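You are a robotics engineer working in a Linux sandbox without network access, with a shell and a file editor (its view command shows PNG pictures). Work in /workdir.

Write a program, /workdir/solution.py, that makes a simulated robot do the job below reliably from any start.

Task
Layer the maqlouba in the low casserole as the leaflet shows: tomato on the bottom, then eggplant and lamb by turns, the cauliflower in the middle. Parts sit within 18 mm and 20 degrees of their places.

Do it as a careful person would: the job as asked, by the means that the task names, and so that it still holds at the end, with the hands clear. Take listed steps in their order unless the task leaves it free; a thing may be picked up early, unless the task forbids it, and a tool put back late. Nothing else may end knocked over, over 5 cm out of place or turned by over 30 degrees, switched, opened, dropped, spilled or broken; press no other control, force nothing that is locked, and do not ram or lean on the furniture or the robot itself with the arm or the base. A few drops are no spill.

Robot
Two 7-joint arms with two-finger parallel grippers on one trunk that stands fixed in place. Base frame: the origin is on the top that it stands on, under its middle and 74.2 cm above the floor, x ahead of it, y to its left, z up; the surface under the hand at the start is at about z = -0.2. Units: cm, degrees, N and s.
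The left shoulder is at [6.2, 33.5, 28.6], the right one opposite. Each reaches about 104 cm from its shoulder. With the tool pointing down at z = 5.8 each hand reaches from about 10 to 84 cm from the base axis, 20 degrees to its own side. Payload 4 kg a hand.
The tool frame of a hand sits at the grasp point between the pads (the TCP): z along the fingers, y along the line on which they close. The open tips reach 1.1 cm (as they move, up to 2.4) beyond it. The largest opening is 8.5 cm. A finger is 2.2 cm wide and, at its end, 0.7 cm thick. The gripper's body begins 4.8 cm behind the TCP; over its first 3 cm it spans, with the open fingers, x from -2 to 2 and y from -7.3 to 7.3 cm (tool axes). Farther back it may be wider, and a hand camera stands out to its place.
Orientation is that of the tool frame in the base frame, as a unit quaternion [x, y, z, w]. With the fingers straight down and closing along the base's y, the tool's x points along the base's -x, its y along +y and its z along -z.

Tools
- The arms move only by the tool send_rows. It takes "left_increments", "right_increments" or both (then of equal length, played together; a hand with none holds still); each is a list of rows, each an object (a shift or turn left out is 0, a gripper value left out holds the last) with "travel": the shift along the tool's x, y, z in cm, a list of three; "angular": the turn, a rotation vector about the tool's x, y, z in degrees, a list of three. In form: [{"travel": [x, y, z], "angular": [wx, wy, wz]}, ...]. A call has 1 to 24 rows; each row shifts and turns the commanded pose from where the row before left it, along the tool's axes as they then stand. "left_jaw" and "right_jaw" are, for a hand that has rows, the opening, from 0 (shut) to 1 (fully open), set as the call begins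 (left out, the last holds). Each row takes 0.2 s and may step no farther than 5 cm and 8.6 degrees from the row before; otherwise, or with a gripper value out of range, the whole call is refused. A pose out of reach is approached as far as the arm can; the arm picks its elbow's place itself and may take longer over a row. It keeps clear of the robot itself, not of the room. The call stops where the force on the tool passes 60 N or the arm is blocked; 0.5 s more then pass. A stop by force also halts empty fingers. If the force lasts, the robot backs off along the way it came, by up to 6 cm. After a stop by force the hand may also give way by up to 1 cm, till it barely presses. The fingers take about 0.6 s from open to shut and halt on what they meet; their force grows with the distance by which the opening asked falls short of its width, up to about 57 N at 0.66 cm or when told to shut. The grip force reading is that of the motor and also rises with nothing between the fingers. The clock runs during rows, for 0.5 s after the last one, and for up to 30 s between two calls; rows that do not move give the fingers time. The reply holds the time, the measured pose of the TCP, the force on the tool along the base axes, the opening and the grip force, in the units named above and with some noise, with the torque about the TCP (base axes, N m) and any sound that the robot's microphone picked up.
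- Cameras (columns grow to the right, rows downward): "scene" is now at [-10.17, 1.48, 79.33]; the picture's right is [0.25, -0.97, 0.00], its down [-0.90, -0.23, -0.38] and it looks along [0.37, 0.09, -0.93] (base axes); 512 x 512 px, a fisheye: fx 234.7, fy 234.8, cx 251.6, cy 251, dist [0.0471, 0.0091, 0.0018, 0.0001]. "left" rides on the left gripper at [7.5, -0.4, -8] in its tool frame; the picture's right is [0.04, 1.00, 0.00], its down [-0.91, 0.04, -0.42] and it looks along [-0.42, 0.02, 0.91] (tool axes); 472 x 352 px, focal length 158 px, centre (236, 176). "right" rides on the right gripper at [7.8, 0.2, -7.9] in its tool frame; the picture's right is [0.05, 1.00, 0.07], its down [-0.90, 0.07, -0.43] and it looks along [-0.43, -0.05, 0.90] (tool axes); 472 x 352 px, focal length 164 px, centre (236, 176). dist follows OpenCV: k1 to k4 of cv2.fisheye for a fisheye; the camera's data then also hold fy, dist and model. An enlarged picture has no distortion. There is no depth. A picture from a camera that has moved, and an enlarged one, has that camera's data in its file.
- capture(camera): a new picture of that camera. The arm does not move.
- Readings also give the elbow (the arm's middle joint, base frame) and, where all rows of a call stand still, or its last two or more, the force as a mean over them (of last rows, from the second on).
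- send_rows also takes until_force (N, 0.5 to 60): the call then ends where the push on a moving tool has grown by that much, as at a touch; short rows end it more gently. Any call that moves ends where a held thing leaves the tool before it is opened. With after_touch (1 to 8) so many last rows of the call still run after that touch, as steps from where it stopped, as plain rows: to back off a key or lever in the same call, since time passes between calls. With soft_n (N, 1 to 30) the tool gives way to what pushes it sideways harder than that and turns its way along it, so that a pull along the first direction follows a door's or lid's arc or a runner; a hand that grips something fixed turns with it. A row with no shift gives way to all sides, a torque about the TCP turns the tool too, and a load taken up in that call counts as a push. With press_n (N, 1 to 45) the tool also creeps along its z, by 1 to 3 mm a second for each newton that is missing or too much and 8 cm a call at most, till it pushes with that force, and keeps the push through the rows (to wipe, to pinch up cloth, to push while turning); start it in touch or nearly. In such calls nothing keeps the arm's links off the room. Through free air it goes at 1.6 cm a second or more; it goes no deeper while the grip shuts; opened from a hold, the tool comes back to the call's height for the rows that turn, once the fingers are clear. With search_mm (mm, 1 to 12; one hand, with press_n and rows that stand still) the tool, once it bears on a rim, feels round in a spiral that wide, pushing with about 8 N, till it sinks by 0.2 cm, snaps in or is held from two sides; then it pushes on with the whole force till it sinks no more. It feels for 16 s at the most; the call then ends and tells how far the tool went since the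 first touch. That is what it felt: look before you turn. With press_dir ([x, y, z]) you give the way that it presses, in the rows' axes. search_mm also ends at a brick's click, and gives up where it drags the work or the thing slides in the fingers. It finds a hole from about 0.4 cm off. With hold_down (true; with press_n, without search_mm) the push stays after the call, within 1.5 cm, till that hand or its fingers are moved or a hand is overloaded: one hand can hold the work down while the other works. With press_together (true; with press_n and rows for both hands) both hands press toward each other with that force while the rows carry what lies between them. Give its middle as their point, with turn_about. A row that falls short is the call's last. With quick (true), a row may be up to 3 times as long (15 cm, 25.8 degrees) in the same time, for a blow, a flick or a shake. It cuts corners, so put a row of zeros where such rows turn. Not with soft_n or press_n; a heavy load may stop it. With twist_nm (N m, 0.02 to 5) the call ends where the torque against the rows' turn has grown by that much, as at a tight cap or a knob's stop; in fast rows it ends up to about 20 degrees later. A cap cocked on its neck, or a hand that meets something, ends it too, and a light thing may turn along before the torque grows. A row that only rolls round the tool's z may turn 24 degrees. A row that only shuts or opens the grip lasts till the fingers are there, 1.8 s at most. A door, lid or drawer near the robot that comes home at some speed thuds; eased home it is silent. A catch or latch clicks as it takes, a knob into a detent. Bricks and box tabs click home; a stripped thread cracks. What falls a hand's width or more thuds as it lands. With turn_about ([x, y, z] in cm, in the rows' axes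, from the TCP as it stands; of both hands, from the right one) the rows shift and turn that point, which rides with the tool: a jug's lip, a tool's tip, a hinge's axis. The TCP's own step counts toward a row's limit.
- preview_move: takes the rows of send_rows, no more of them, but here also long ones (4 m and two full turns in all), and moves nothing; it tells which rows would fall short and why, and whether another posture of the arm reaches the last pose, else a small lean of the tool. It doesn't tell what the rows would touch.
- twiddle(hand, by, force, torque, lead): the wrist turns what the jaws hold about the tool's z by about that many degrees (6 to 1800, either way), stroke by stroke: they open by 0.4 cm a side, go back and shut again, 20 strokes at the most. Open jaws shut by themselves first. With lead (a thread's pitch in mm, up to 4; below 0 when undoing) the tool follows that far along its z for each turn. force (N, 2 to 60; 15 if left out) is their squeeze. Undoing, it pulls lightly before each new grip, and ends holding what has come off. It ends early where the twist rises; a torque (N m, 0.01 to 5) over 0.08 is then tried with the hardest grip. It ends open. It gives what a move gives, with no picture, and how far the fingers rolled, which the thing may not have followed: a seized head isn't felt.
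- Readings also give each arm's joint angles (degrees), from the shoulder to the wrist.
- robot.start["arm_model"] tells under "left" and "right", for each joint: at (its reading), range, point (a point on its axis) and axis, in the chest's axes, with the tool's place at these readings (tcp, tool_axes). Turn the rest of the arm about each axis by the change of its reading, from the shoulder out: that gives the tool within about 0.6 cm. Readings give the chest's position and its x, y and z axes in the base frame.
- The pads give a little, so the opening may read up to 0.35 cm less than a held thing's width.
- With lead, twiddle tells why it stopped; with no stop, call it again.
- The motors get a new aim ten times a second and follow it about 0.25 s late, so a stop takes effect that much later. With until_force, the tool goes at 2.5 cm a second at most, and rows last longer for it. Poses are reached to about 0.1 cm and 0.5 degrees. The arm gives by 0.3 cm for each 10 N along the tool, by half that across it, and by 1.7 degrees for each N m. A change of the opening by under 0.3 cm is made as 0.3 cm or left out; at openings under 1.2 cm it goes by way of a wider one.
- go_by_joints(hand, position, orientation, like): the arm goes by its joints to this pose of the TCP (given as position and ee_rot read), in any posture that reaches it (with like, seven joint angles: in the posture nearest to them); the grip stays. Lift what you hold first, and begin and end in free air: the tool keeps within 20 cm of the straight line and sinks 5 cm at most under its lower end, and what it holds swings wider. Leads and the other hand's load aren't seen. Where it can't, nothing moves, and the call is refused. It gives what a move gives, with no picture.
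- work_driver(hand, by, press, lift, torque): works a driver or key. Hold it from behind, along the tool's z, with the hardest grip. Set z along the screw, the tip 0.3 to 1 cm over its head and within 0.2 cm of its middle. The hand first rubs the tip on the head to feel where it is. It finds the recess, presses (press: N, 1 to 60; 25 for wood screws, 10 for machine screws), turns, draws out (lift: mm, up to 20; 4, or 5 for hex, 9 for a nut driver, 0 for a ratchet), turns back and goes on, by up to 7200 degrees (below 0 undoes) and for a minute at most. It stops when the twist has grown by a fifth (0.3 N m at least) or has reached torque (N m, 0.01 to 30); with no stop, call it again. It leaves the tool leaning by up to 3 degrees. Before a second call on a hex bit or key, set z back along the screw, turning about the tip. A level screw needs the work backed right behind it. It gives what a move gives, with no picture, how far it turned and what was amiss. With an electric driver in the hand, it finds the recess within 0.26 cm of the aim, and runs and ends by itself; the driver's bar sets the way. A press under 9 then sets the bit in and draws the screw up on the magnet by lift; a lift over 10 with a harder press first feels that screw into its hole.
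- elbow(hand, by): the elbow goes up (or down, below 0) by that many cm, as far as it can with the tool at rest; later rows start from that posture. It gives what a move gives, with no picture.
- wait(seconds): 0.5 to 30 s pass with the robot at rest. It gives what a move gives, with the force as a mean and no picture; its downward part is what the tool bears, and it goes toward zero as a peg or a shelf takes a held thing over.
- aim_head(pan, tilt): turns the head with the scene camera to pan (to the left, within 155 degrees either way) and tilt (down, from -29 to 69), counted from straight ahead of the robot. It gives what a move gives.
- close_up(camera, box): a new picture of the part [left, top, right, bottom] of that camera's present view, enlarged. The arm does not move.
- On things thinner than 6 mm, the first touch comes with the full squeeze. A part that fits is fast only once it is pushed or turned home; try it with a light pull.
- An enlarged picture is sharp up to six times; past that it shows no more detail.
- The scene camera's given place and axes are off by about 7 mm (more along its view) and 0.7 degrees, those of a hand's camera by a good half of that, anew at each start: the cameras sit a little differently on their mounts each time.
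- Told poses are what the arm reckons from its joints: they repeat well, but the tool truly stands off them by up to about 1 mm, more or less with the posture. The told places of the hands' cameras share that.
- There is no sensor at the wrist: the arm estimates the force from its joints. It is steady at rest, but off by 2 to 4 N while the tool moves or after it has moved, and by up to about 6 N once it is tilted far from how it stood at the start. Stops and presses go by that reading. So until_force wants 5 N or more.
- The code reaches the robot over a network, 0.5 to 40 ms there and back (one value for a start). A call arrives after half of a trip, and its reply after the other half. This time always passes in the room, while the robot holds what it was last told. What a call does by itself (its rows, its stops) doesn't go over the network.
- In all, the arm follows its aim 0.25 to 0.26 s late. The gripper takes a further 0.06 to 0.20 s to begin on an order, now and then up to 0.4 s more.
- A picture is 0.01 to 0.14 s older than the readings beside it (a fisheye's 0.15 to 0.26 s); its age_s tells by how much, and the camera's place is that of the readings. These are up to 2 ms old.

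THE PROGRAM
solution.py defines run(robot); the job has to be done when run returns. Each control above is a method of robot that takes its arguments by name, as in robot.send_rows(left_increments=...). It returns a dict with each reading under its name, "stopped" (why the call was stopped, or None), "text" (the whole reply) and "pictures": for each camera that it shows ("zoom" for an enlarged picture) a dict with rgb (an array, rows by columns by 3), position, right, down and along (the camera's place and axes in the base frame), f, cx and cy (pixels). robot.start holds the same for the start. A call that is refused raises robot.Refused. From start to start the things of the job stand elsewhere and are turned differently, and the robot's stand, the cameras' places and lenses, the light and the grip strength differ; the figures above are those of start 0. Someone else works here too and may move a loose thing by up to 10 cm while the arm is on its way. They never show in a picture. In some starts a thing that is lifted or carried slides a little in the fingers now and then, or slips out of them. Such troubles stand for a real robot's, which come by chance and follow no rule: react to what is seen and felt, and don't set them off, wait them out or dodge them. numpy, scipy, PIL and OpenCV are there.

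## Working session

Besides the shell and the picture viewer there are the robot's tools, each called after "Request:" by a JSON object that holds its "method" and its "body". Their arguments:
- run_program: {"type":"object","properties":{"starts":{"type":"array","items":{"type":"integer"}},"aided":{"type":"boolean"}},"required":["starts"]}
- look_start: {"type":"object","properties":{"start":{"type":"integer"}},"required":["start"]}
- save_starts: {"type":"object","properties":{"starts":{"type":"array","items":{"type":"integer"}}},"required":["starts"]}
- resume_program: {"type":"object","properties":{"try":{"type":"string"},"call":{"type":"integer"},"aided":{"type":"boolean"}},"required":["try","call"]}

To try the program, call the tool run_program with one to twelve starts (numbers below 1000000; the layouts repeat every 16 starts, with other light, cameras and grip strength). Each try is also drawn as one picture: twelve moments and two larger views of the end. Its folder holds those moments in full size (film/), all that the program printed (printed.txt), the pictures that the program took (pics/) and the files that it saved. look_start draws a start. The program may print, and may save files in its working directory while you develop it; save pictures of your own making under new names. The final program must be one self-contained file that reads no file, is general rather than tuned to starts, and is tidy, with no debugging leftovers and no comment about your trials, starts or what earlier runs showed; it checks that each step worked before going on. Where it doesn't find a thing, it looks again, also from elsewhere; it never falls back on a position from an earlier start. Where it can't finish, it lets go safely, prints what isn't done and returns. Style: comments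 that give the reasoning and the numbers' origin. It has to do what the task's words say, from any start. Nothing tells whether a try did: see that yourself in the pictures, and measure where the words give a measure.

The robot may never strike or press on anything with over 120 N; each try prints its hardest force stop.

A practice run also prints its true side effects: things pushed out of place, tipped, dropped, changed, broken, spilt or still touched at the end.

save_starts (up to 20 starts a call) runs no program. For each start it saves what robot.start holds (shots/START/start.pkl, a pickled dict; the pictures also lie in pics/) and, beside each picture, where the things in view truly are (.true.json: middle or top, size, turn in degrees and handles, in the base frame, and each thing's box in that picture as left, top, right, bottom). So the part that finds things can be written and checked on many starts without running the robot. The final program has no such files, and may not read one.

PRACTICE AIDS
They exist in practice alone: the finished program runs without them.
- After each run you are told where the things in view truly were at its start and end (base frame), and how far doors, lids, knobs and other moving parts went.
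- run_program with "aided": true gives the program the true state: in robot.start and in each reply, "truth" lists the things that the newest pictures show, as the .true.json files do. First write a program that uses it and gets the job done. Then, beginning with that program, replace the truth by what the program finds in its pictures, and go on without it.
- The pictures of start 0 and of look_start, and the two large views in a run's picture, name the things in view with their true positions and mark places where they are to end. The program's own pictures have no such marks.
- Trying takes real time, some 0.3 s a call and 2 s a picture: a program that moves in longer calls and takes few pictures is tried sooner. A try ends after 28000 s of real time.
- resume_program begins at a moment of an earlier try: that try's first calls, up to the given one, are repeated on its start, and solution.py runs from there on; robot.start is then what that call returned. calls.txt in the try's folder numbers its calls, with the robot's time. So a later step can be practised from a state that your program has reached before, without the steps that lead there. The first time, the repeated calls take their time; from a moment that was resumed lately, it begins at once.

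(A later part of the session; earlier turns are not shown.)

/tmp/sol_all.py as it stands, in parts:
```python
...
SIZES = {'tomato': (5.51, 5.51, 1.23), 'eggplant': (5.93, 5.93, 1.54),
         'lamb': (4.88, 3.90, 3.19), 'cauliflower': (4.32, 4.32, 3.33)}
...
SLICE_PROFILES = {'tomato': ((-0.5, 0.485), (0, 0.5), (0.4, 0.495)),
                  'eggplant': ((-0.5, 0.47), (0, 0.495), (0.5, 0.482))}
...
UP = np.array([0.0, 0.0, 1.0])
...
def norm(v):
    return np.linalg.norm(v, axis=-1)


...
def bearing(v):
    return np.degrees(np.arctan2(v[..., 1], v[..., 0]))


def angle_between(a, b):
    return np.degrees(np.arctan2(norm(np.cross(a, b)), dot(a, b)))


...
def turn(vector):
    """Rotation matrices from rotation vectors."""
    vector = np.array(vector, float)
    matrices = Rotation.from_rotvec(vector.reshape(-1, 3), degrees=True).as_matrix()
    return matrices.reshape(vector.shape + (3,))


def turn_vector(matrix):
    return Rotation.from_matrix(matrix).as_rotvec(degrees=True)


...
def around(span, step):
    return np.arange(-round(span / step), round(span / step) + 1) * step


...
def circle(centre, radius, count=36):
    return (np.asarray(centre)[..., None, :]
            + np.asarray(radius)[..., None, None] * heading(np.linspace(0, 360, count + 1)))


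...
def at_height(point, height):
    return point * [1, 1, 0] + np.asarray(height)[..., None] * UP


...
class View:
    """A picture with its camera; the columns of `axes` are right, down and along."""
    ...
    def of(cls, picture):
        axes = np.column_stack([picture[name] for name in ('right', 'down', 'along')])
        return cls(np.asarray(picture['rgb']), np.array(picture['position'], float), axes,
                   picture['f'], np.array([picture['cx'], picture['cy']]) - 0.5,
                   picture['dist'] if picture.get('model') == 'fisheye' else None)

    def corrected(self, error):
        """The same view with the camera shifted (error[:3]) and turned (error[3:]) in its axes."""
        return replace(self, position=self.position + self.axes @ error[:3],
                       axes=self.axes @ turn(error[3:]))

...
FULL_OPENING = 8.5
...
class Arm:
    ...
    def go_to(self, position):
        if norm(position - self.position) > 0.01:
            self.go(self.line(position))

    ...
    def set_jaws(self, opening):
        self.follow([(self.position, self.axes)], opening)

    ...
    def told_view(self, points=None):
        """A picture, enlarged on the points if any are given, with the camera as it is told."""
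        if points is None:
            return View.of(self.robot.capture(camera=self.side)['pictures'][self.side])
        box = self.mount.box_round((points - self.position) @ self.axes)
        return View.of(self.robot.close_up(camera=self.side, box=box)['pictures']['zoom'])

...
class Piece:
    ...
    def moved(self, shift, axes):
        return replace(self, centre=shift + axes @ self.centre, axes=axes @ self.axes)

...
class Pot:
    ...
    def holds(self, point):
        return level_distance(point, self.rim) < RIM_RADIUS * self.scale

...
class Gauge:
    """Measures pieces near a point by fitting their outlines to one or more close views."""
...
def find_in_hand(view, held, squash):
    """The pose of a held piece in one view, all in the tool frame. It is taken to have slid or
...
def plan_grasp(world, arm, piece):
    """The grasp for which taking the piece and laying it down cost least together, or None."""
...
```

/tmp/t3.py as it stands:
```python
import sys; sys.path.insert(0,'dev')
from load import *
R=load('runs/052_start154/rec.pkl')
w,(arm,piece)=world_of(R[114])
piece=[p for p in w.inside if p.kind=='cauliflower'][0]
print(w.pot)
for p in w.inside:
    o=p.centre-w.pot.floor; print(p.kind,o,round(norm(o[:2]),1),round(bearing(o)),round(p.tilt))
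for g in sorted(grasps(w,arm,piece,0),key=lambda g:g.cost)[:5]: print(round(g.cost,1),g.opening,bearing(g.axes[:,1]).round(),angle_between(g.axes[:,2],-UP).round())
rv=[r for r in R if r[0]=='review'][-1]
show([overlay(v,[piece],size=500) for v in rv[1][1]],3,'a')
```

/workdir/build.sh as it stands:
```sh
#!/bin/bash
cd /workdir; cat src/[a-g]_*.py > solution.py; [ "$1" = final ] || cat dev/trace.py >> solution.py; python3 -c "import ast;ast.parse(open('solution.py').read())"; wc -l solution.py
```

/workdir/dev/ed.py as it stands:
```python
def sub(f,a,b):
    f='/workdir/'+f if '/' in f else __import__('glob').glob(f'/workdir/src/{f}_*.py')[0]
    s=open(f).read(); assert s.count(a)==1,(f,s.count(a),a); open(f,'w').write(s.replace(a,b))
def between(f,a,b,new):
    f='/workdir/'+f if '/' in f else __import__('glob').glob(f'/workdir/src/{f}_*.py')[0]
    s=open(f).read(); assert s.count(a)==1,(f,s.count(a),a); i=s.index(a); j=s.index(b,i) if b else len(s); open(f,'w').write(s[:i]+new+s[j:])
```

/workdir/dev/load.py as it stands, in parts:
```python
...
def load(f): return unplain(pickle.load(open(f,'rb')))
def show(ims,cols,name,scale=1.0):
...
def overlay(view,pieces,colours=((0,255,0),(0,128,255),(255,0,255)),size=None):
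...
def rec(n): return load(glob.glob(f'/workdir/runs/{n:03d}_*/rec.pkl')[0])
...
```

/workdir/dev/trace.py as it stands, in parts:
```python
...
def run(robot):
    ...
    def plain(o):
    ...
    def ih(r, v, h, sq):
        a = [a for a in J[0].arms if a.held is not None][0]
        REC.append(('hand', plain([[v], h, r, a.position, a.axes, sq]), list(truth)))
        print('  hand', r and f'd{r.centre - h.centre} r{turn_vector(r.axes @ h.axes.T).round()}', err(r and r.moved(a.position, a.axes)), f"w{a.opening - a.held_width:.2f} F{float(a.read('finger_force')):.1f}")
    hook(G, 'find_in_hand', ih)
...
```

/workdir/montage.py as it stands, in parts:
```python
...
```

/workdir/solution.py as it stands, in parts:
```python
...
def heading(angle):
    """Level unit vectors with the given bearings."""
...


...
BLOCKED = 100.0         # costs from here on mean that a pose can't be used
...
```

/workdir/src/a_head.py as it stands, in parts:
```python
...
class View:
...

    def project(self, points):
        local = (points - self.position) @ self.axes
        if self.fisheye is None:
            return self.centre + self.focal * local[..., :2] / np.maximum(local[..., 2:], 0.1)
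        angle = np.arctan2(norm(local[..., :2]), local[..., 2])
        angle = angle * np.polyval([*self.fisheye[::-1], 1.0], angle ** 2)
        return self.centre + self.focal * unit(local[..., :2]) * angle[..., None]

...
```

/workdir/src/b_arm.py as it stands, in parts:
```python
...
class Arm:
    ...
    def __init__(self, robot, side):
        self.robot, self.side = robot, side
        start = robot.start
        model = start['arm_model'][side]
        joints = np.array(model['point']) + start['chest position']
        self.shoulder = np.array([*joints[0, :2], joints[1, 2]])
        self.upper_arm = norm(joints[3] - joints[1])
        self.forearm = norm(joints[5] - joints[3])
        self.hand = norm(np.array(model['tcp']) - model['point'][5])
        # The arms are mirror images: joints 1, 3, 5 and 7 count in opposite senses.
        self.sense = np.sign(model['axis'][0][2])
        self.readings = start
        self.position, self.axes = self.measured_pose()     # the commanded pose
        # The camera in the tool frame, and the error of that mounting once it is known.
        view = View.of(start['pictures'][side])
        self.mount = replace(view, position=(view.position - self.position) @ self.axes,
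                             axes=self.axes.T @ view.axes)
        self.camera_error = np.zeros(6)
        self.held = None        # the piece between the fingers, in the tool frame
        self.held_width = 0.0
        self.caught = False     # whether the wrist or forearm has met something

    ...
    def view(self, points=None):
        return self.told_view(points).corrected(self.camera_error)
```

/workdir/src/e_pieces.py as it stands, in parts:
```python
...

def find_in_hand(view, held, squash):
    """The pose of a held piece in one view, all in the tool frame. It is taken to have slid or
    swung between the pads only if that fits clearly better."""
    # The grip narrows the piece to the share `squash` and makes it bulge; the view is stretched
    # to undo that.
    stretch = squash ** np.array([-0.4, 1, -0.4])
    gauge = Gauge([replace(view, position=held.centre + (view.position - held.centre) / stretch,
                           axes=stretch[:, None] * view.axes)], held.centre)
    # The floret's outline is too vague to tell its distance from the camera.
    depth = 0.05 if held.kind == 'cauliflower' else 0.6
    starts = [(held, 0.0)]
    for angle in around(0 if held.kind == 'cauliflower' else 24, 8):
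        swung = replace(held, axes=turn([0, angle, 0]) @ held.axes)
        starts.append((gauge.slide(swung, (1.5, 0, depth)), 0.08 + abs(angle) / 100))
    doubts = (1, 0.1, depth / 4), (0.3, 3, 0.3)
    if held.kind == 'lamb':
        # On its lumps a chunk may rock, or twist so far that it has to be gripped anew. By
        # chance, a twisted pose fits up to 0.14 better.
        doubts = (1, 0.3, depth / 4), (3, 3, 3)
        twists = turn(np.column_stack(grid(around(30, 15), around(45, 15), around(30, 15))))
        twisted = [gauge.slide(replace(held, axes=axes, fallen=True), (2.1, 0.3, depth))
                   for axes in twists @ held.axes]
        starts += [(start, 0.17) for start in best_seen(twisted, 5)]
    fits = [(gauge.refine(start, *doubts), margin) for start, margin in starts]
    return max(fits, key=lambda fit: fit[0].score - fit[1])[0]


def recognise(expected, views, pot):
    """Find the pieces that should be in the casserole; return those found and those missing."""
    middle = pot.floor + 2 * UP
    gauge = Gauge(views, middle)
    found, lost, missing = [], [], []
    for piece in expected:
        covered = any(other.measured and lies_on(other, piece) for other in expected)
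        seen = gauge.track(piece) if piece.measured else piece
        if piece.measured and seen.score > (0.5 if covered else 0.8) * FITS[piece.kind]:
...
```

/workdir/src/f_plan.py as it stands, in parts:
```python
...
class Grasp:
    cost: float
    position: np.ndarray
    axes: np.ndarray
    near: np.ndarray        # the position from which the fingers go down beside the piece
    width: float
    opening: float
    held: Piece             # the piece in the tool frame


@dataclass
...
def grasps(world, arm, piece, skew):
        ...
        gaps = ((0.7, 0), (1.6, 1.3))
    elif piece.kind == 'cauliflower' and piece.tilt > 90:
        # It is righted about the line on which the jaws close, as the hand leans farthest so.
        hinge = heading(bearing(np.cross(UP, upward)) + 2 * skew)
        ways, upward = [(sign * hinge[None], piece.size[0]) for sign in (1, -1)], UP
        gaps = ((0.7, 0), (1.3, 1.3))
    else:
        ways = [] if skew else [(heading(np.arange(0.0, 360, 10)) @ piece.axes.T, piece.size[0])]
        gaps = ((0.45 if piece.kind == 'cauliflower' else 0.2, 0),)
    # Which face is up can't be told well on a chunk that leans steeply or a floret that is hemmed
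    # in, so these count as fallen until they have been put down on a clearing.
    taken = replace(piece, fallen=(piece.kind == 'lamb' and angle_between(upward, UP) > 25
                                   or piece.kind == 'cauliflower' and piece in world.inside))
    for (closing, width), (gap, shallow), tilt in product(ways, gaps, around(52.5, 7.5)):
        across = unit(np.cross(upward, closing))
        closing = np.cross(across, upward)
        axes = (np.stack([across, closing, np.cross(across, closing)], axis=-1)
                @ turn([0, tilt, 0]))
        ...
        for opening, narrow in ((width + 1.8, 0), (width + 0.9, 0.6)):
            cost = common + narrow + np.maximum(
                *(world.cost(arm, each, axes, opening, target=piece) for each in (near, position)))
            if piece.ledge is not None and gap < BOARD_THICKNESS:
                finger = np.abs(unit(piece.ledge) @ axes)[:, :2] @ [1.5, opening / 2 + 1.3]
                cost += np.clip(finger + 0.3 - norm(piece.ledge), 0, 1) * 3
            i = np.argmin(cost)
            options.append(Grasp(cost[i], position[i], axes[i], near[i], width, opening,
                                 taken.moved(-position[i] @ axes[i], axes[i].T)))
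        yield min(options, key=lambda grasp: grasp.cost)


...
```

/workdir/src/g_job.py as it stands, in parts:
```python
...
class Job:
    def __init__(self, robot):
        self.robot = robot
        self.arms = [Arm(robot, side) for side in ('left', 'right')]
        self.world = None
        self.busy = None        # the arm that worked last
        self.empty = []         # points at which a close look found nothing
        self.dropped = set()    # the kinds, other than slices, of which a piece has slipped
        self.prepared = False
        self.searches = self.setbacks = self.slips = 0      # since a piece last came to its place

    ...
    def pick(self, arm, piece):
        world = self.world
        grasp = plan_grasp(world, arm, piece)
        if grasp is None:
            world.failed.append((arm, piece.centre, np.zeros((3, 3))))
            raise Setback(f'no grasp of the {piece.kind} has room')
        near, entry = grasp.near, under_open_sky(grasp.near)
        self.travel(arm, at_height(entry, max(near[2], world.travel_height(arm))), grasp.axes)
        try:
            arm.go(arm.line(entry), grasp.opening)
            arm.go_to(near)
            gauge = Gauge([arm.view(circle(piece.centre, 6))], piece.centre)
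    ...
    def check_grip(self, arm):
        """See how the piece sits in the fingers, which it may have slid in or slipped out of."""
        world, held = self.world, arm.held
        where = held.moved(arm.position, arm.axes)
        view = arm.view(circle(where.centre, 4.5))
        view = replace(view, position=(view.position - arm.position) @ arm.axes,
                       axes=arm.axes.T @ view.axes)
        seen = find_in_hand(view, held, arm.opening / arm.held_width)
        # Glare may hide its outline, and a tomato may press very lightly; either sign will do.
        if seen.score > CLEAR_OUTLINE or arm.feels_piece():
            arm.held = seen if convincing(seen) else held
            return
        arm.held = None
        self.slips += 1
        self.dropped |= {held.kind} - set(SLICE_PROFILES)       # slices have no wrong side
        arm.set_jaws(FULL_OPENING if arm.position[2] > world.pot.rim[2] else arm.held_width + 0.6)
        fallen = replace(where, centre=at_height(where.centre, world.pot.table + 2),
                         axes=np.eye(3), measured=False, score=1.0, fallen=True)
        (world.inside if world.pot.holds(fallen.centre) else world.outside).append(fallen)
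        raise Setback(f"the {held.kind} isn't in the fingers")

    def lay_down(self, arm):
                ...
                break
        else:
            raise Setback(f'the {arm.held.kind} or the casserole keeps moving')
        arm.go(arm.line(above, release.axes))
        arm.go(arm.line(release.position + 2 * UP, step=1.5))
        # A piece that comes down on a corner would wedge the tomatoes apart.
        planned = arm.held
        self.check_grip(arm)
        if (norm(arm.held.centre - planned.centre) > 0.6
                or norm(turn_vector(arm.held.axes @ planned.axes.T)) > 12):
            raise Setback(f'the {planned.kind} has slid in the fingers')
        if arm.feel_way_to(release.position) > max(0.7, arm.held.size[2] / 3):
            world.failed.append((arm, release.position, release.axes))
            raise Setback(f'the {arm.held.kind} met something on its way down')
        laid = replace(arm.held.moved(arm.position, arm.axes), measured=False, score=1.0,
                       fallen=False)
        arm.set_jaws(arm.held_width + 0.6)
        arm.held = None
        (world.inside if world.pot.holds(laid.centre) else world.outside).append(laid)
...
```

```bash
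cd /workdir && python - <<'E'
import sys; sys.path.insert(0,'dev')
from ed import *
# A: confirm a slide from a second height
sub('e','''def find_in_hand(view, held, squash):
    """The pose of a held piece in one view, all in the tool frame. It is taken to have slid or
    swung between the pads only if that fits clearly better."""
    # The grip narrows the piece to the share `squash` and makes it bulge; the view is stretched
    # to undo that.
    stretch = squash ** np.array([-0.4, 1, -0.4])
    gauge = Gauge([replace(view, position=held.centre + (view.position - held.centre) / stretch,
                           axes=stretch[:, None] * view.axes)], held.centre)
    # The floret's outline is too vague to tell its distance from the camera.
    depth = 0.05 if held.kind == 'cauliflower' else 0.6
    starts = [(held, 0.0)]
    for angle in around(0 if held.kind == 'cauliflower' else 24, 8):
        swung = replace(held, axes=turn([0, angle, 0]) @ held.axes)
        starts.append((gauge.slide(swung, (1.5, 0, depth)), 0.08 + abs(angle) / 100))
''','''def find_in_hand(views, held, squash):
    """The pose of a held piece in some views, all in the tool frame. It is taken to have slid or
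    swung between the pads only if that fits clearly better."""
    # The grip narrows the piece to the share `squash` and makes it bulge; the views are stretched
    # to undo that.
    stretch = squash ** np.array([-0.4, 1, -0.4])
    gauge = Gauge([replace(view, position=held.centre + (view.position - held.centre) / stretch,
                           axes=stretch[:, None] * view.axes) for view in views], held.centre)
    # The floret's outline is too vague to show a swing or its distance from the camera, and as a
    # ball it can't slide far without leaving the pads.
    slide, depth, sway = (0.6, 0.05, 0) if held.kind == 'cauliflower' else (1.5, 0.6, 24)
    starts = [(held, 0.0)]
    for angle in around(sway, 8):
        swung = replace(held, axes=turn([0, angle, 0]) @ held.axes)
        starts.append((gauge.slide(swung, (slide, 0, depth)), 0.08 + abs(angle) / 100))
''')
sub('e','''def recognise(expected''','''def has_slid(before, after):
    """Whether two poses in the fingers differ by more than two fits of the same one do."""
    return (norm(after.centre - before.centre) > 0.6
            or norm(turn_vector(after.axes @ before.axes.T)) > 12)


def recognise(expected''')
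sub('b','''        return self.told_view(points).corrected(self.camera_error)
''','''        return self.told_view(points).corrected(self.camera_error)

    def view_of_held(self):
        """A view of the piece between the fingers, in the tool frame."""
        view = self.view(circle(self.position + self.axes @ self.held.centre, 4.5))
        return view.in_frame(self.position, self.axes)
''')
sub('b','''        view = View.of(start['pictures'][side])
        self.mount = replace(view, position=(view.position - self.position) @ self.axes,
                             axes=self.axes.T @ view.axes)
''','''        self.mount = View.of(start['pictures'][side]).in_frame(self.position, self.axes)
''')
sub('a','''    def project(self, points):
        local = (points''','''    def in_frame(self, origin, axes):
        return replace(self, position=(self.position - origin) @ axes, axes=axes.T @ self.axes)

    def project(self, points):
        local = (points''')
between('g','        where = held.moved(arm.position, arm.axes)\n',"        # Glare may hide",'''        position, squash = arm.position, arm.opening / arm.held_width
        view = arm.view_of_held()
        seen = find_in_hand([view], held, squash)
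        if has_slid(held, seen):
            # Things behind it may fake its outline, but not the same one from two heights.
            arm.go_to(position + 3 * UP)
            seen = find_in_hand([view, arm.view_of_held()], held, squash)
            arm.go_to(position)
''')
sub('g','''        fallen = replace(where, centre=at_height(where.centre, world.pot.table + 2),
                         axes=np.eye(3), measured=False, score=1.0, fallen=True)
        (world.inside if world.pot.holds(fallen.centre) else world.outside).append(fallen)
''','''        below = at_height(position + arm.axes @ held.centre, world.pot.table + 2)
        (world.inside if world.pot.holds(below) else world.outside).append(
            replace(held, centre=below, axes=np.eye(3), measured=False, score=1.0, fallen=True))
''')
sub('g','''        if (norm(arm.held.centre - planned.centre) > 0.6
                or norm(turn_vector(arm.held.axes @ planned.axes.T)) > 12):
''','''        if has_slid(planned, arm.held):
''')
# B: don't take a chunk by its ends again where that let it slip
sub('f','''    held: Piece             # the piece in the tool frame
''','''    held: Piece             # the piece in the tool frame
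    by_ends: bool           # whether the jaws close along a chunk's length
''')
sub('f','''                                 taken.moved(-position[i] @ axes[i], axes[i].T)))''','''                                 taken.moved(-position[i] @ axes[i], axes[i].T), by_ends))''')
sub('g','''        self.busy = None        # the arm that worked last
''','''        self.busy = None        # the arm that worked last
        self.grasp = None       # the one made last
''')
sub('g','''        grasp = plan_grasp(world, arm, piece)
''','''        grasp = self.grasp = plan_grasp(world, arm, piece)
''')
sub('g','''        arm.set_jaws(FULL_OPENING if arm.position[2]''','''        if self.grasp.by_ends:
            world.failed.append((arm, self.grasp.position, self.grasp.axes))
        arm.set_jaws(FULL_OPENING if position[2]''')
# E: a floret that is hemmed in may be taken over the eggplant slices
sub('f','''        gaps = ((0.45 if piece.kind == 'cauliflower' else 0.2, 0),)
''','''        # Among eggplant slices, the pads can only reach the floret over their tops.
        gaps = (((0.2, 0),) if piece.kind in SLICE_PROFILES
                else ((0.45, 0), (piece.scale * SIZES['eggplant'][2] + 0.15, 4)))
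''')
sub('dev/trace.py',"plain([[v], h, r,","plain([v, h, r,")
sub('dev/trace.py',"print('  hand', r and","print('  hand' + '2' * (len(v) - 1), r and")
E
cat >> /tmp/t3.py <<'E'
for arm in w.arms:
    g=plan_grasp(w,arm,piece); print(g and (g.cost,g.opening,bearing(g.axes[:,1]),angle_between(g.axes[:,2],-UP),g.held.centre,g.held.fallen))
h=R[104][1][2]; sq=R[104][1][5]
for ids in ([106],[108],[104,106],[106,108]):
    r=find_in_hand([R[i][1][0][0] for i in ids],h,sq); print(ids,r.centre-h.centre,r.score)
h=R[104][1][1]
for ids in ([103],[104],[106],[108],[104,106],[106,108]):
    r=find_in_hand([R[i][1][0][0] for i in ids],h,sq); print(ids,r.centre-h.centre,r.score)
E
python /tmp/t3.py | tail -18
```

```text
tomato [-3.2  -5.47  0.73] 6.3 -120 1
4.0 5.682829938219729 -60.0 0.0
4.1 5.682829938219729 -60.0 8.0
4.1 5.682829938219729 -60.0 7.0
4.3 5.682829938219729 -60.0 15.0
4.5 5.682829938219729 -40.0 15.0
None
(np.float64(4.000000000179268), np.float64(5.682829938219729), np.float64(-60.00002353622505), np.float64(0.0008162204233457048), array([-0.  , -0.  ,  2.32]), True)
[106] [ 0.04 -0.07  0.  ] 0.1879235991170691
[108] [-0.08 -0.12  0.  ] 0.3046584339542916
[104, 106] [ 0.02 -0.1   0.  ] 0.26047880108987587
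[106, 108] [-0.04 -0.14 -0.  ] 0.24352340993741914
[103] [0.27 0.03 0.  ] 0.15165576485298737
[104] [ 0.59 -0.11  0.  ] 0.25982580747295303
[106] [ 0.63 -0.06  0.  ] 0.1653641735690827
[108] [ 0.51 -0.12  0.  ] 0.21027668458425977
[104, 106] [ 0.61 -0.14  0.  ] 0.22589041793550751
[106, 108] [ 0.59 -0.1   0.  ] 0.17735198919109119
```

```bash
cd /workdir && python - <<'E'
import sys; sys.path.insert(0,'dev')
from ed import *
sub('f',"+ 0.15, 4)))","+ 0.15, 8)))")
E
cat > dev/x_misplace.py <<'E'

# practice only: lay the floret off its place once, to exercise the recovery
_pr = plan_release
_state = {'on': True, 'dir': None}
def plan_release(world, arm, held, width, source=None, limit=BLOCKED):
    r = _pr(world, arm, held, width, source, limit)
    if any(p.kind == 'cauliflower' for p in world.inside): _state['on'] = False
    if _state['on'] and source is None and held.kind == 'cauliflower' and r.position is not None and world.pot.holds(r.position):
        if _state['dir'] is None: _state['dir'] = (60, 180, 30, 300)[int(world.pot.rim[0] * 1000) % 4]; print('MISPLACE', _state['dir'])
        r.position = r.position + 1.7 * world.pot.scale * heading(world.pot.far_handle + _state['dir']) + 0.3 * UP
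    return r
E
./build.sh && cat dev/x_misplace.py >> solution.py
```

```text
2164 solution.py
```

Request:
{"method": "run_program", "body": {"starts": [154,152,149], "aided": true}}

```text
start 154: the program ran to its end; ended at 899 s after 575 calls; force stops 0; side effects: none; picture: runs/053_start154/film.png
truly, at the start (base frame, cm): low casserole middle [44.8, -22.8, 3.6], turned -58.0 degrees; tomato slice middle [35.9, -46.1, 0.4], turned -22.0 degrees; tomato slice middle [42.1, -57.1, 0.4], turned 78.0 degrees; tomato slice middle [58.7, -69.0, 0.4], turned -9.0 degrees; tomato slice middle [79.3, -52.2, 1.2], turned 77.0 degrees; tomato slice middle [61.5, -40.8, 1.6], turned -126.0 degrees; tomato slice middle [20.3, -2.5, 1.6], turned -149.0 degrees; tomato slice middle [77.0, -39.4, 1.6], turned 172.0 degrees; eggplant slice middle [8.6, -12.9, 0.5], turned -122.0 degrees; lamb chunk middle [23.0, -19.5, 2.5], turned 41.0 degrees; eggplant slice middle [70.1, -30.8, 1.7], turned -80.0 degrees; lamb chunk middle [26.8, -12.7, 2.5], turned 38.0 degrees; eggplant slice middle [35.3, 11.0, 0.5], turned 162.0 degrees; lamb chunk middle [16.2, 3.2, 1.2], turned -175.0 degrees; cauliflower floret middle [35.9, 0.6, 2.6], turned -97.0 degrees; leaflet middle [62.4, 0.5, 13.1], turned -45.0 degrees
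truly, at the end (base frame, cm): low casserole middle [44.8, -22.9, 3.6], turned -58.0 degrees; tomato slice middle [51.0, -23.0, 0.8], turned -23.0 degrees; tomato slice middle [38.6, -23.3, 0.8], turned 82.0 degrees; tomato slice middle [48.4, -28.1, 0.8], turned 10.0 degrees; tomato slice middle [41.4, -28.5, 0.8], turned 2.0 degrees; tomato slice middle [41.8, -17.2, 0.8], turned -123.0 degrees; tomato slice middle [44.9, -22.9, 0.8], turned -147.0 degrees; tomato slice middle [47.7, -17.0, 0.8], turned -124.0 degrees; eggplant slice middle [45.0, -28.9, 2.1], turned -60.0 degrees; lamb chunk middle [49.3, -25.3, 2.8], turned 61.0 degrees; eggplant slice middle [49.7, -19.8, 2.1], turned -108.0 degrees; lamb chunk middle [40.0, -25.5, 2.8], turned 119.0 degrees; eggplant slice middle [39.8, -20.1, 2.1], turned 133.0 degrees; lamb chunk middle [44.6, -17.6, 2.8], turned -178.0 degrees; cauliflower floret middle [43.5, -24.0, 2.9], turned -139.0 degrees; small serving board middle [26.3, -6.1, 0.4], turned -47.0 degrees

start 152: the program ran to its end; ended at 1238 s after 791 calls; force stops 0; side effects: none; picture: runs/053_start152/film.png
truly, at the start (base frame, cm): low casserole middle [36.5, -16.2, 3.6], turned -88.0 degrees; tomato slice middle [38.6, -43.4, 1.3], turned 77.0 degrees; tomato slice middle [16.1, -28.8, 0.1], turned 154.0 degrees; tomato slice middle [49.9, -44.4, 1.3], turned -15.0 degrees; tomato slice middle [39.3, -63.3, 0.1], turned -28.0 degrees; tomato slice middle [43.0, -50.5, 1.3], turned 68.0 degrees; tomato slice middle [26.7, -54.9, 0.7], turned 151.0 degrees; tomato slice middle [47.2, -58.1, 1.3], turned -3.0 degrees; eggplant slice middle [44.3, 14.0, 1.4], turned -40.0 degrees; lamb chunk middle [17.7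, 12.8, 1.0], turned 3.0 degrees; eggplant slice middle [16.6, 5.1, 0.2], turned 74.0 degrees; lamb chunk middle [30.9, 23.3, 1.0], turned -158.0 degrees; eggplant slice middle [41.1, 23.6, 0.2], turned 123.0 degrees; lamb chunk middle [51.9, 11.6, 1.0], turned 36.0 degrees; cauliflower floret middle [25.2, 5.2, 2.3], turned 49.0 degrees; white cutting board middle [41.7, -46.4, 0.1], turned -85.0 degrees
truly, at the end (base frame, cm): low casserole middle [36.5, -16.2, 3.6], turned -88.0 degrees; tomato slice middle [36.2, -9.6, 0.6], turned 90.0 degrees; tomato slice middle [42.0, -12.3, 0.6], turned 53.0 degrees; tomato slice middle [42.2, -19.6, 0.6], turned 57.0 degrees; tomato slice middle [37.0, -22.8, 0.6], turned -23.0 degrees; tomato slice middle [36.5, -16.2, 0.6], turned 85.0 degrees; tomato slice middle [30.3, -13.5, 0.6], turned 96.0 degrees; tomato slice middle [30.5, -19.6, 0.6], turned -65.0 degrees; eggplant slice middle [32.7, -10.1, 1.9], turned -38.0 degrees; lamb chunk middle [39.8, -21.1, 2.7], turned 35.0 degrees; eggplant slice middle [42.9, -16.0, 1.9], turned 47.0 degrees; lamb chunk middle [30.8, -16.3, 2.7], turned -89.0 degrees; eggplant slice middle [33.3, -22.3, 1.9], turned 110.0 degrees; lamb chunk middle [39.0, -11.0, 2.7], turned -32.0 degrees; cauliflower floret middle [36.6, -16.2, 2.8], turned 47.0 degrees; white cutting board middle [41.7, -46.4, 0.1], turned -85.0 degrees

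start 149: the program ran to its end; ended at 1004 s after 613 calls; force stops 0; side effects: none; picture: runs/053_start149/film.png
truly, at the start (base frame, cm): low casserole middle [34.6, -5.0, 3.8], turned -94.0 degrees; tomato slice middle [26.2, 28.6, 1.4], turned -148.0 degrees; tomato slice middle [20.1, -34.7, 1.4], turned -147.0 degrees; tomato slice middle [11.3, -23.0, 0.2], turned 35.0 degrees; tomato slice middle [27.0, -37.6, 1.4], turned -76.0 degrees; tomato slice middle [45.8, -34.3, 1.0], turned 119.0 degrees; tomato slice middle [27.8, -46.6, 1.4], turned 21.0 degrees; eggplant slice middle [36.6, 26.6, 1.5], turned -72.0 degrees; lamb chunk middle [44.4, 17.9, 2.4], turned 58.0 degrees; eggplant slice middle [34.5, -26.4, 1.6], turned 92.0 degrees; lamb chunk middle [14.5, 6.8, 1.2], turned 15.0 degrees; eggplant slice middle [38.5, 34.3, 0.4], turned 118.0 degrees; lamb chunk middle [51.9, 32.1, 1.4], turned -28.0 degrees; cauliflower floret middle [37.8, 13.4, 2.4], turned -13.0 degrees; leaflet middle [61.3, -8.3, 12.9], turned -96.0 degrees; white cutting board middle [29.8, -33.4, 0.2], turned -97.0 degrees
truly, at the end (base frame, cm): low casserole middle [34.6, -5.0, 3.8], turned -94.0 degrees; tomato slice middle [35.5, 2.1, 0.7], turned 130.0 degrees; tomato slice middle [40.4, -9.3, 0.7], turned 11.0 degrees; tomato slice middle [41.0, -1.7, 0.7], turned 153.0 degrees; tomato slice middle [34.4, -12.2, 0.7], turned 148.0 degrees; tomato slice middle [28.8, -1.3, 0.7], turned -123.0 degrees; tomato slice middle [34.6, -5.0, 0.7], turned 131.0 degrees; tomato slice middle [28.3, -7.8, 0.7], turned 16.0 degrees; eggplant slice middle [31.3, -10.1, 2.1], turned -76.0 degrees; lamb chunk middle [28.6, -4.5, 2.9], turned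 -95.0 degrees; eggplant slice middle [41.2, -5.4, 2.1], turned 28.0 degrees; lamb chunk middle [37.1, -10.2, 2.9], turned 25.0 degrees; eggplant slice middle [31.9, 1.2, 2.1], turned 129.0 degrees; lamb chunk middle [38.3, 0.4, 2.9], turned -37.0 degrees; cauliflower floret middle [34.9, -6.2, 3.0], turned 29.0 degrees; white cutting board middle [29.8, -33.4, 0.2], turned -97.0 degrees
```

```bash
cd /workdir && for s in 154 152 149; do echo == $s; grep -n -A40 MISPLACE runs/053_start$s/log.txt | grep -v jaws | cut -c1-210 | head -32; done; grep -c hand2 runs/053_*/log.txt
```

```text
== 154
151:MISPLACE 180
152-  release c3.21 [ 43.31 -23.77   4.75] lean3 j[ 0. 32. -2.]
153-  hand d[-0.08 -0.02  0.  ] r[-0.  0. -0.] caul [ 43.17 -23.78  11.63] t10 s0.36 ledge err [0.07 0.12 0.03] T10 w-0.10 F2.4
154-  release c2.34 [ 43.15 -23.79   4.53] lean7 j[ -9.  16. -28.]
155-  hand d[0.05 0.03 0.  ] r[-0.  0. -0.] caul [ 43.3  -23.81   5.17] t0 s0.44 ledge err [0.   0.09 0.07] T0 w-0.10 F1.5
156-  review 2 t0.2/47 t0.1/24 t0.2/34 t0.2/25 t0.2/31 t0.3/34 t0.3/26 e0.2/72 e0.2/68 e0.1/64 l0.4/49 l0.2/44 l0.4/54 c1.7/66!  | caul [ 43.47 -23.92   3.03] t0 s0.66 ledge err [ 0.07 -0.02  0.13] T0
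157-  locate_pot False Pot(rim=array([ 44.81, -22.82,   7.5 ]), scale=np.float64(0.898438727551583), far_handle=np.float64(31.75))
158-  review 3 t0.2/42 t0.1/31 t0.2/26 t0.2/30 t0.3/34 t0.3/28 e0.2/70 e0.2/67 e0.2/65 l0.4/49 l0.2/44 l0.4/52 c1.7/68! t0.1/33  | toma [ 38.61 -23.25   0.93] t0 s0.33 err [0.01 0.05 0.13] T0
159-  grasp c8.06 w3.9 o5.7 lean0 dir-60 held[-0.    0.    2.32] j[-0. 29. 16.]
160-  near [ 0.03  0.05 -0.  ] s0.70
182-  hand d[ 0.01 -0.    0.  ] r[-0.  0.  0.] caul [ 43.48 -23.91  10.68] t0 s0.18 ledge err [-0.02  0.09  7.78] T0 w-0.13 F0.0
183-   in  lay_down right 105
184-Trying again: the cauliflower isn't in the fingers.
185-  review 2 t0.2/44 t0.2/31 t0.2/28 t0.2/30 t0.3/32 t0.3/31 e0.2/70 e0.2/66 e0.1/55 l0.4/47 l0.3/52 l0.4/56 t0.1/24 c1.8/59!  | caul [ 43.53 -24.02   3.02] t0 s0.59 ledge err [ 0.03 -0.02  0.12] T0
186-  locate_pot False Pot(rim=array([ 44.81, -22.82,   7.5 ]), scale=np.float64(0.898438727551583), far_handle=np.float64(31.75))
187-  review 3 t0.2/42 t0.1/29 t0.2/28 t0.2/30 t0.3/34 t0.3/27 e0.2/68 e0.2/64 e0.1/56 l0.3/47 l0.3/47 l0.4/49 t0.1/33 c1.7/51!  | caul [ 43.52 -23.87   2.63] t136 s0.51 ledge err [ 0.02  0.13 -0.27] T0
188-  grasp None
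189-   in  pick right 108
190-Trying again: no grasp of the cauliflower has room.
191-  grasp None
== 152
235:MISPLACE 180
236-  release c0.88 [ 34.69 -16.3    4.34] lean8 j[-19.  10. -44.]
237-  hand d[ 0.03  0.02 -0.  ] r[-0. -0. -0.] caul [ 34.78 -16.32  12.12] t0 s0.46 ledge err [-0.22 -0.02  0.02] T0 w-0.10 F1.9
238-  release c0.46 [ 34.65 -16.28   4.34] lean8 j[-19.  10. -45.]
239-  hand d[ 0.02  0.   -0.  ] r[ 0. -0.  0.] caul [ 34.76 -16.3    5.13] t0 s0.44 ledge err [-0.14 -0.    0.13] T0 w-0.10 F1.6
240-  review 2 t0.2/43 t0.2/28 t0.2/28 t0.2/24 t0.2/24 e0.2/67 e0.6/68 e0.4/57 l0.2/59 t0.4/24 l0.3/56 l0.4/42 c1.6/55! t0.2/24  | toma [ 37.   -22.85   0.82] t1 s0.24 ledge err [ 0.   -0.05  0.22] T0
241-  locate_pot False Pot(rim=array([ 36.39, -16.23,   7.83]), scale=np.float64(0.9696229133590822), far_handle=np.float64(2.5))
242-  review 3 t0.2/44 t0.3/23 t0.2/22 t0.2/29 t0.2/25 e0.2/64 e0.6/67 e0.4/54 l0.2/54 t0.4/24 l0.3/50 l0.4/40 c1.6/57! t0.3/28  | toma [ 30.27 -13.57   0.8 ] t0 s0.28 ledge err [-0.03 -0.07  0.2 ] T0
243-  grasp c2.36 w4.2 o5.1 lean8 dir-80 held[0.   0.   1.21] j[  4.  33. -14.]
244-  near [-0.01  0.02  0.  ] s0.63
247-   STOP stopped in row 1 (right hand): the held thing left the tool; the comma [(4.12, 1.0)]
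250-  hand d[0.08 0.1  0.  ] r[-0.  0. -0.] caul [ 34.74 -16.38  12.23] t0 s0.36 ledge err [ 0.04 -0.08  0.23] T8 w-0.15 F1.3
251-  release c5.40 [25.27  5.32  3.52] lean8 j[  9.  39. -42.]
252-  hand d[ 0.  0. -0.] r[-0. -0.  0.] caul [25.05  5.13 12.23] t0 s0.27 ledge err [ 0.05 -0.07  0.33] T8 w-0.15 F1.2
253-  release c5.01 [25.27  5.32  3.52] lean8 j[  9.  39. -42.]
254-  hand d[0.15 0.08 0.  ] r[-0.  0.  0.] caul [25.21  5.08  4.4 ] t0 s0.23 ledge err [ 0.21 -0.12  0.3 ] T8 w-0.15 F0.7
255-1196s inspect right caul [25.05  5.13  2.42] 2 -> caul [24.73  5.21  2.32] t0 s0.42 ledge err [-0.27 -0.09  0.02] T0
256-  grasp c0.00 w4.2 o6.0 lean0 dir-60 held[-0.   -0.    1.08] j[  0.  31. -34.]
257-  near [-0.04 -0.06  0.  ] s0.37
260-  hand d[-0.02 -0.02 -0.  ] r[0. 0. 0.] caul [24.7   5.22 12.25] t0 s0.31 ledge err [-0.2  -0.18 -0.05] T0 w-0.10 F1.9
261-  release c0.62 [ 36.42 -16.25   3.91] lean0 j[ -0.  22. -26.]
262-  hand d[-0.09  0.06  0.  ] r[0. 0. 0.] caul [ 36.31 -16.3   12.25] t0 s0.49 ledge err [-0.19  0.    0.05] T0 w-0.10 F1.8
263-  release c0.22 [ 36.51 -16.18   3.91] lean0 j[ -0.  22. -26.]
264-  hand d[0.05 0.05 0.  ] r[0. 0. 0.] caul [ 36.45 -16.27   4.83] t0 s0.48 ledge err [-0.15 -0.07  0.13] T0 w-0.10 F2.3
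265-  review 2 t0.2/59 t0.2/30 t0.2/27 t0.2/22 e0.2/67 e0.9/69 e0.5/57 l0.2/59 t0.4/23 l0.2/60 l0.4/44 t0.2/33 c0.2/64 t0.3/23  | toma [ 36.99 -22.78   0.81] t1 s0.23 ledge err [-0.01  0.02  0.21] T0
266-cpu {'__init__': 6, 'follow': 1, 'take_stock': 2, 'calibrate': 4, 'refine': 28, 'inspect': 75, 'plan_release': 7, 'plan_grasp': 13, 'find_in_hand': 10, 'recognise': 30} 147 real 982
== 149
187:MISPLACE 300
188-  release c0.92 [35.47 -6.58  4.45] lean8 j[  2.  53. -13.]
189-  hand d[ 0.36  0.2  -0.  ] r[-0. -0.  0.] caul [35.38 -6.92 12.49] t0 s0.22 ledge err [ 0.68 -0.62  0.09] T0 w-0.10 F1.0
190-  release c0.50 [35.47 -6.58  4.45] lean8 j[  2.  53. -13.]
191-  hand d[ 0.41  0.17 -0.  ] r[-0.  0. -0.] caul [35.42 -6.95  5.26] t0 s0.29 ledge err [ 0.72 -0.55  0.06] T0 w-0.10 F0.9
192-  review 2 t0.2/47 t0.2/33 t0.2/28 t0.2/22 t0.4/27 t0.3/35 e0.3/73 e0.2/66 e0.1/71 l0.4/50 l0.2/48 l0.4/61 c1.5/63! t0.3/39  | toma [41.03 -1.74  0.86] t0 s0.39 ledge err [ 0.03 -0.04  0.16] T0
193-  locate_pot False Pot(rim=array([34.69, -4.98,  8.18]), scale=np.float64(1.0020591251176145), far_handle=np.float64(-4.0))
194-  review 3 t0.2/50 t0.2/28 t0.2/31 t0.2/25 t0.4/21 t0.3/35 e0.3/70 e0.2/59 e0.1/66 l0.4/48 l0.1/49 l0.4/54 c1.5/56! t0.3/39  | toma [41.03 -1.74  0.86] t0 s0.39 ledge err [ 0.03 -0.04  0.16] T0
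195-  grasp c3.22 w4.3 o5.2 lean8 dir-180 held[0.   0.   1.14] j[  5.  50. -30.]
196-  near [-0.09 -0.01  0.  ] s0.55
197-  touched, left 0.64 [-0.3 -2.   3.2]
198-   in  pick left 110
199-Trying again: the hand met something beside the cauliflower.
200-  review 2 t0.2/51 t0.1/28 t0.2/23 t0.2/21 t0.4/23 t0.3/40 e0.3/73 e0.4/60 e0.2/69 l0.3/49 l0.1/47 l0.4/56 t0.2/24 c1.2/57  | caul [34.86 -6.2   3.15] t0 s0.57 ledge err [-0.04  0.    0.15] T0
201-cpu {'__init__': 4, 'follow': 1, 'take_stock': 2, 'calibrate': 4, 'refine': 21, 'inspect': 33, 'plan_release': 25, 'plan_grasp': 31, 'find_in_hand': 10, 'recognise': 34} 127 real 809
runs/053_start149/log.txt:2
runs/053_start152/log.txt:1
runs/053_start154/log.txt:0
```

```bash
cd /workdir && sed -n 161,181p runs/053_start154/log.txt | cut -c1-70; cat > /tmp/t1.py <<'E'
import sys; sys.path.insert(0,'dev')
from load import *
ims=[]
for f in ('053_start149','053_start154'):
  R=load(f'runs/{f}/rec.pkl')
  for i,r in enumerate(R):
    if r[0]!='hand': continue
    vs,h,res,p,a,sq=r[1]
    if h.kind=='cauliflower':
        ims.append(overlay(vs[-1],[h,res],size=400)); print(i,h.kind,round(res.score,2))
rv=[r for r in R if r[0]=='review' and any(p.tilt>100 for p in r[1][3][0])][0]
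fl=[p for p in rv[1][3][0] if p.kind=='cauliflower']
ims+=[overlay(v,fl,size=400) for v in rv[1][1]]
show(ims,4,'a')
E
python /tmp/t1.py
```

```text
  jaws 3.80 -> 3.83 F0.1 [-0.6 -0.2  0.3]
  jaws 3.75 -> 3.73 F0.1 [-0.6 -0.2  0.3]
  jaws 3.70 -> 3.73 F0.1 [-0.7 -0.2  0.3]
  jaws 3.65 -> 3.64 F0.1 [ 0.5  0.1 -0.7]
  jaws 3.60 -> 3.64 F0.1 [ 0.5  0.1 -0.7]
  jaws 3.54 -> 3.53 F0.1 [ 0.5  0.1 -0.8]
  jaws 3.49 -> 3.53 F0.1 [ 0.5  0.  -0.8]
  jaws 3.44 -> 3.44 F0.1 [ 0.5  0.1 -0.8]
  jaws 3.39 -> 3.44 F0.1 [ 0.6  0.1 -0.9]
  jaws 3.34 -> 3.31 F0.0 [ 0.3  0.2 -1.7]
  jaws 3.28 -> 3.31 F0.1 [ 0.3  0.2 -1.7]
  jaws 3.23 -> 3.24 F0.0 [ 0.3  0.1 -1.7]
  jaws 3.18 -> 3.24 F0.1 [ 0.3  0.1 -1.8]
  jaws 3.13 -> 3.11 F0.2 [ 0.3  0.2 -1.7]
  jaws 3.08 -> 3.04 F0.1 [-1.   0.  -0.9]
  jaws 3.02 -> 3.04 F0.1 [-0.5  0.4 -1.7]
  jaws 2.97 -> 2.92 F0.0 [-0.5  0.4 -1.7]
  jaws 2.92 -> 2.92 F0.0 [-0.5  0.4 -1.7]
  jaws 2.87 -> 2.84 F0.1 [-0.5  0.4 -1.7]
  jaws 2.82 -> 2.84 F0.1 [-0.5  0.5 -1.6]
  jaws 2.76 -> 2.75 F1.0 [-0.6  0.5 -1.3]
103 cauliflower 0.28
104 cauliflower 0.22
106 cauliflower 0.29
97 cauliflower 0.19
98 cauliflower 0.36
100 cauliflower 0.44
104 cauliflower 0.18
```

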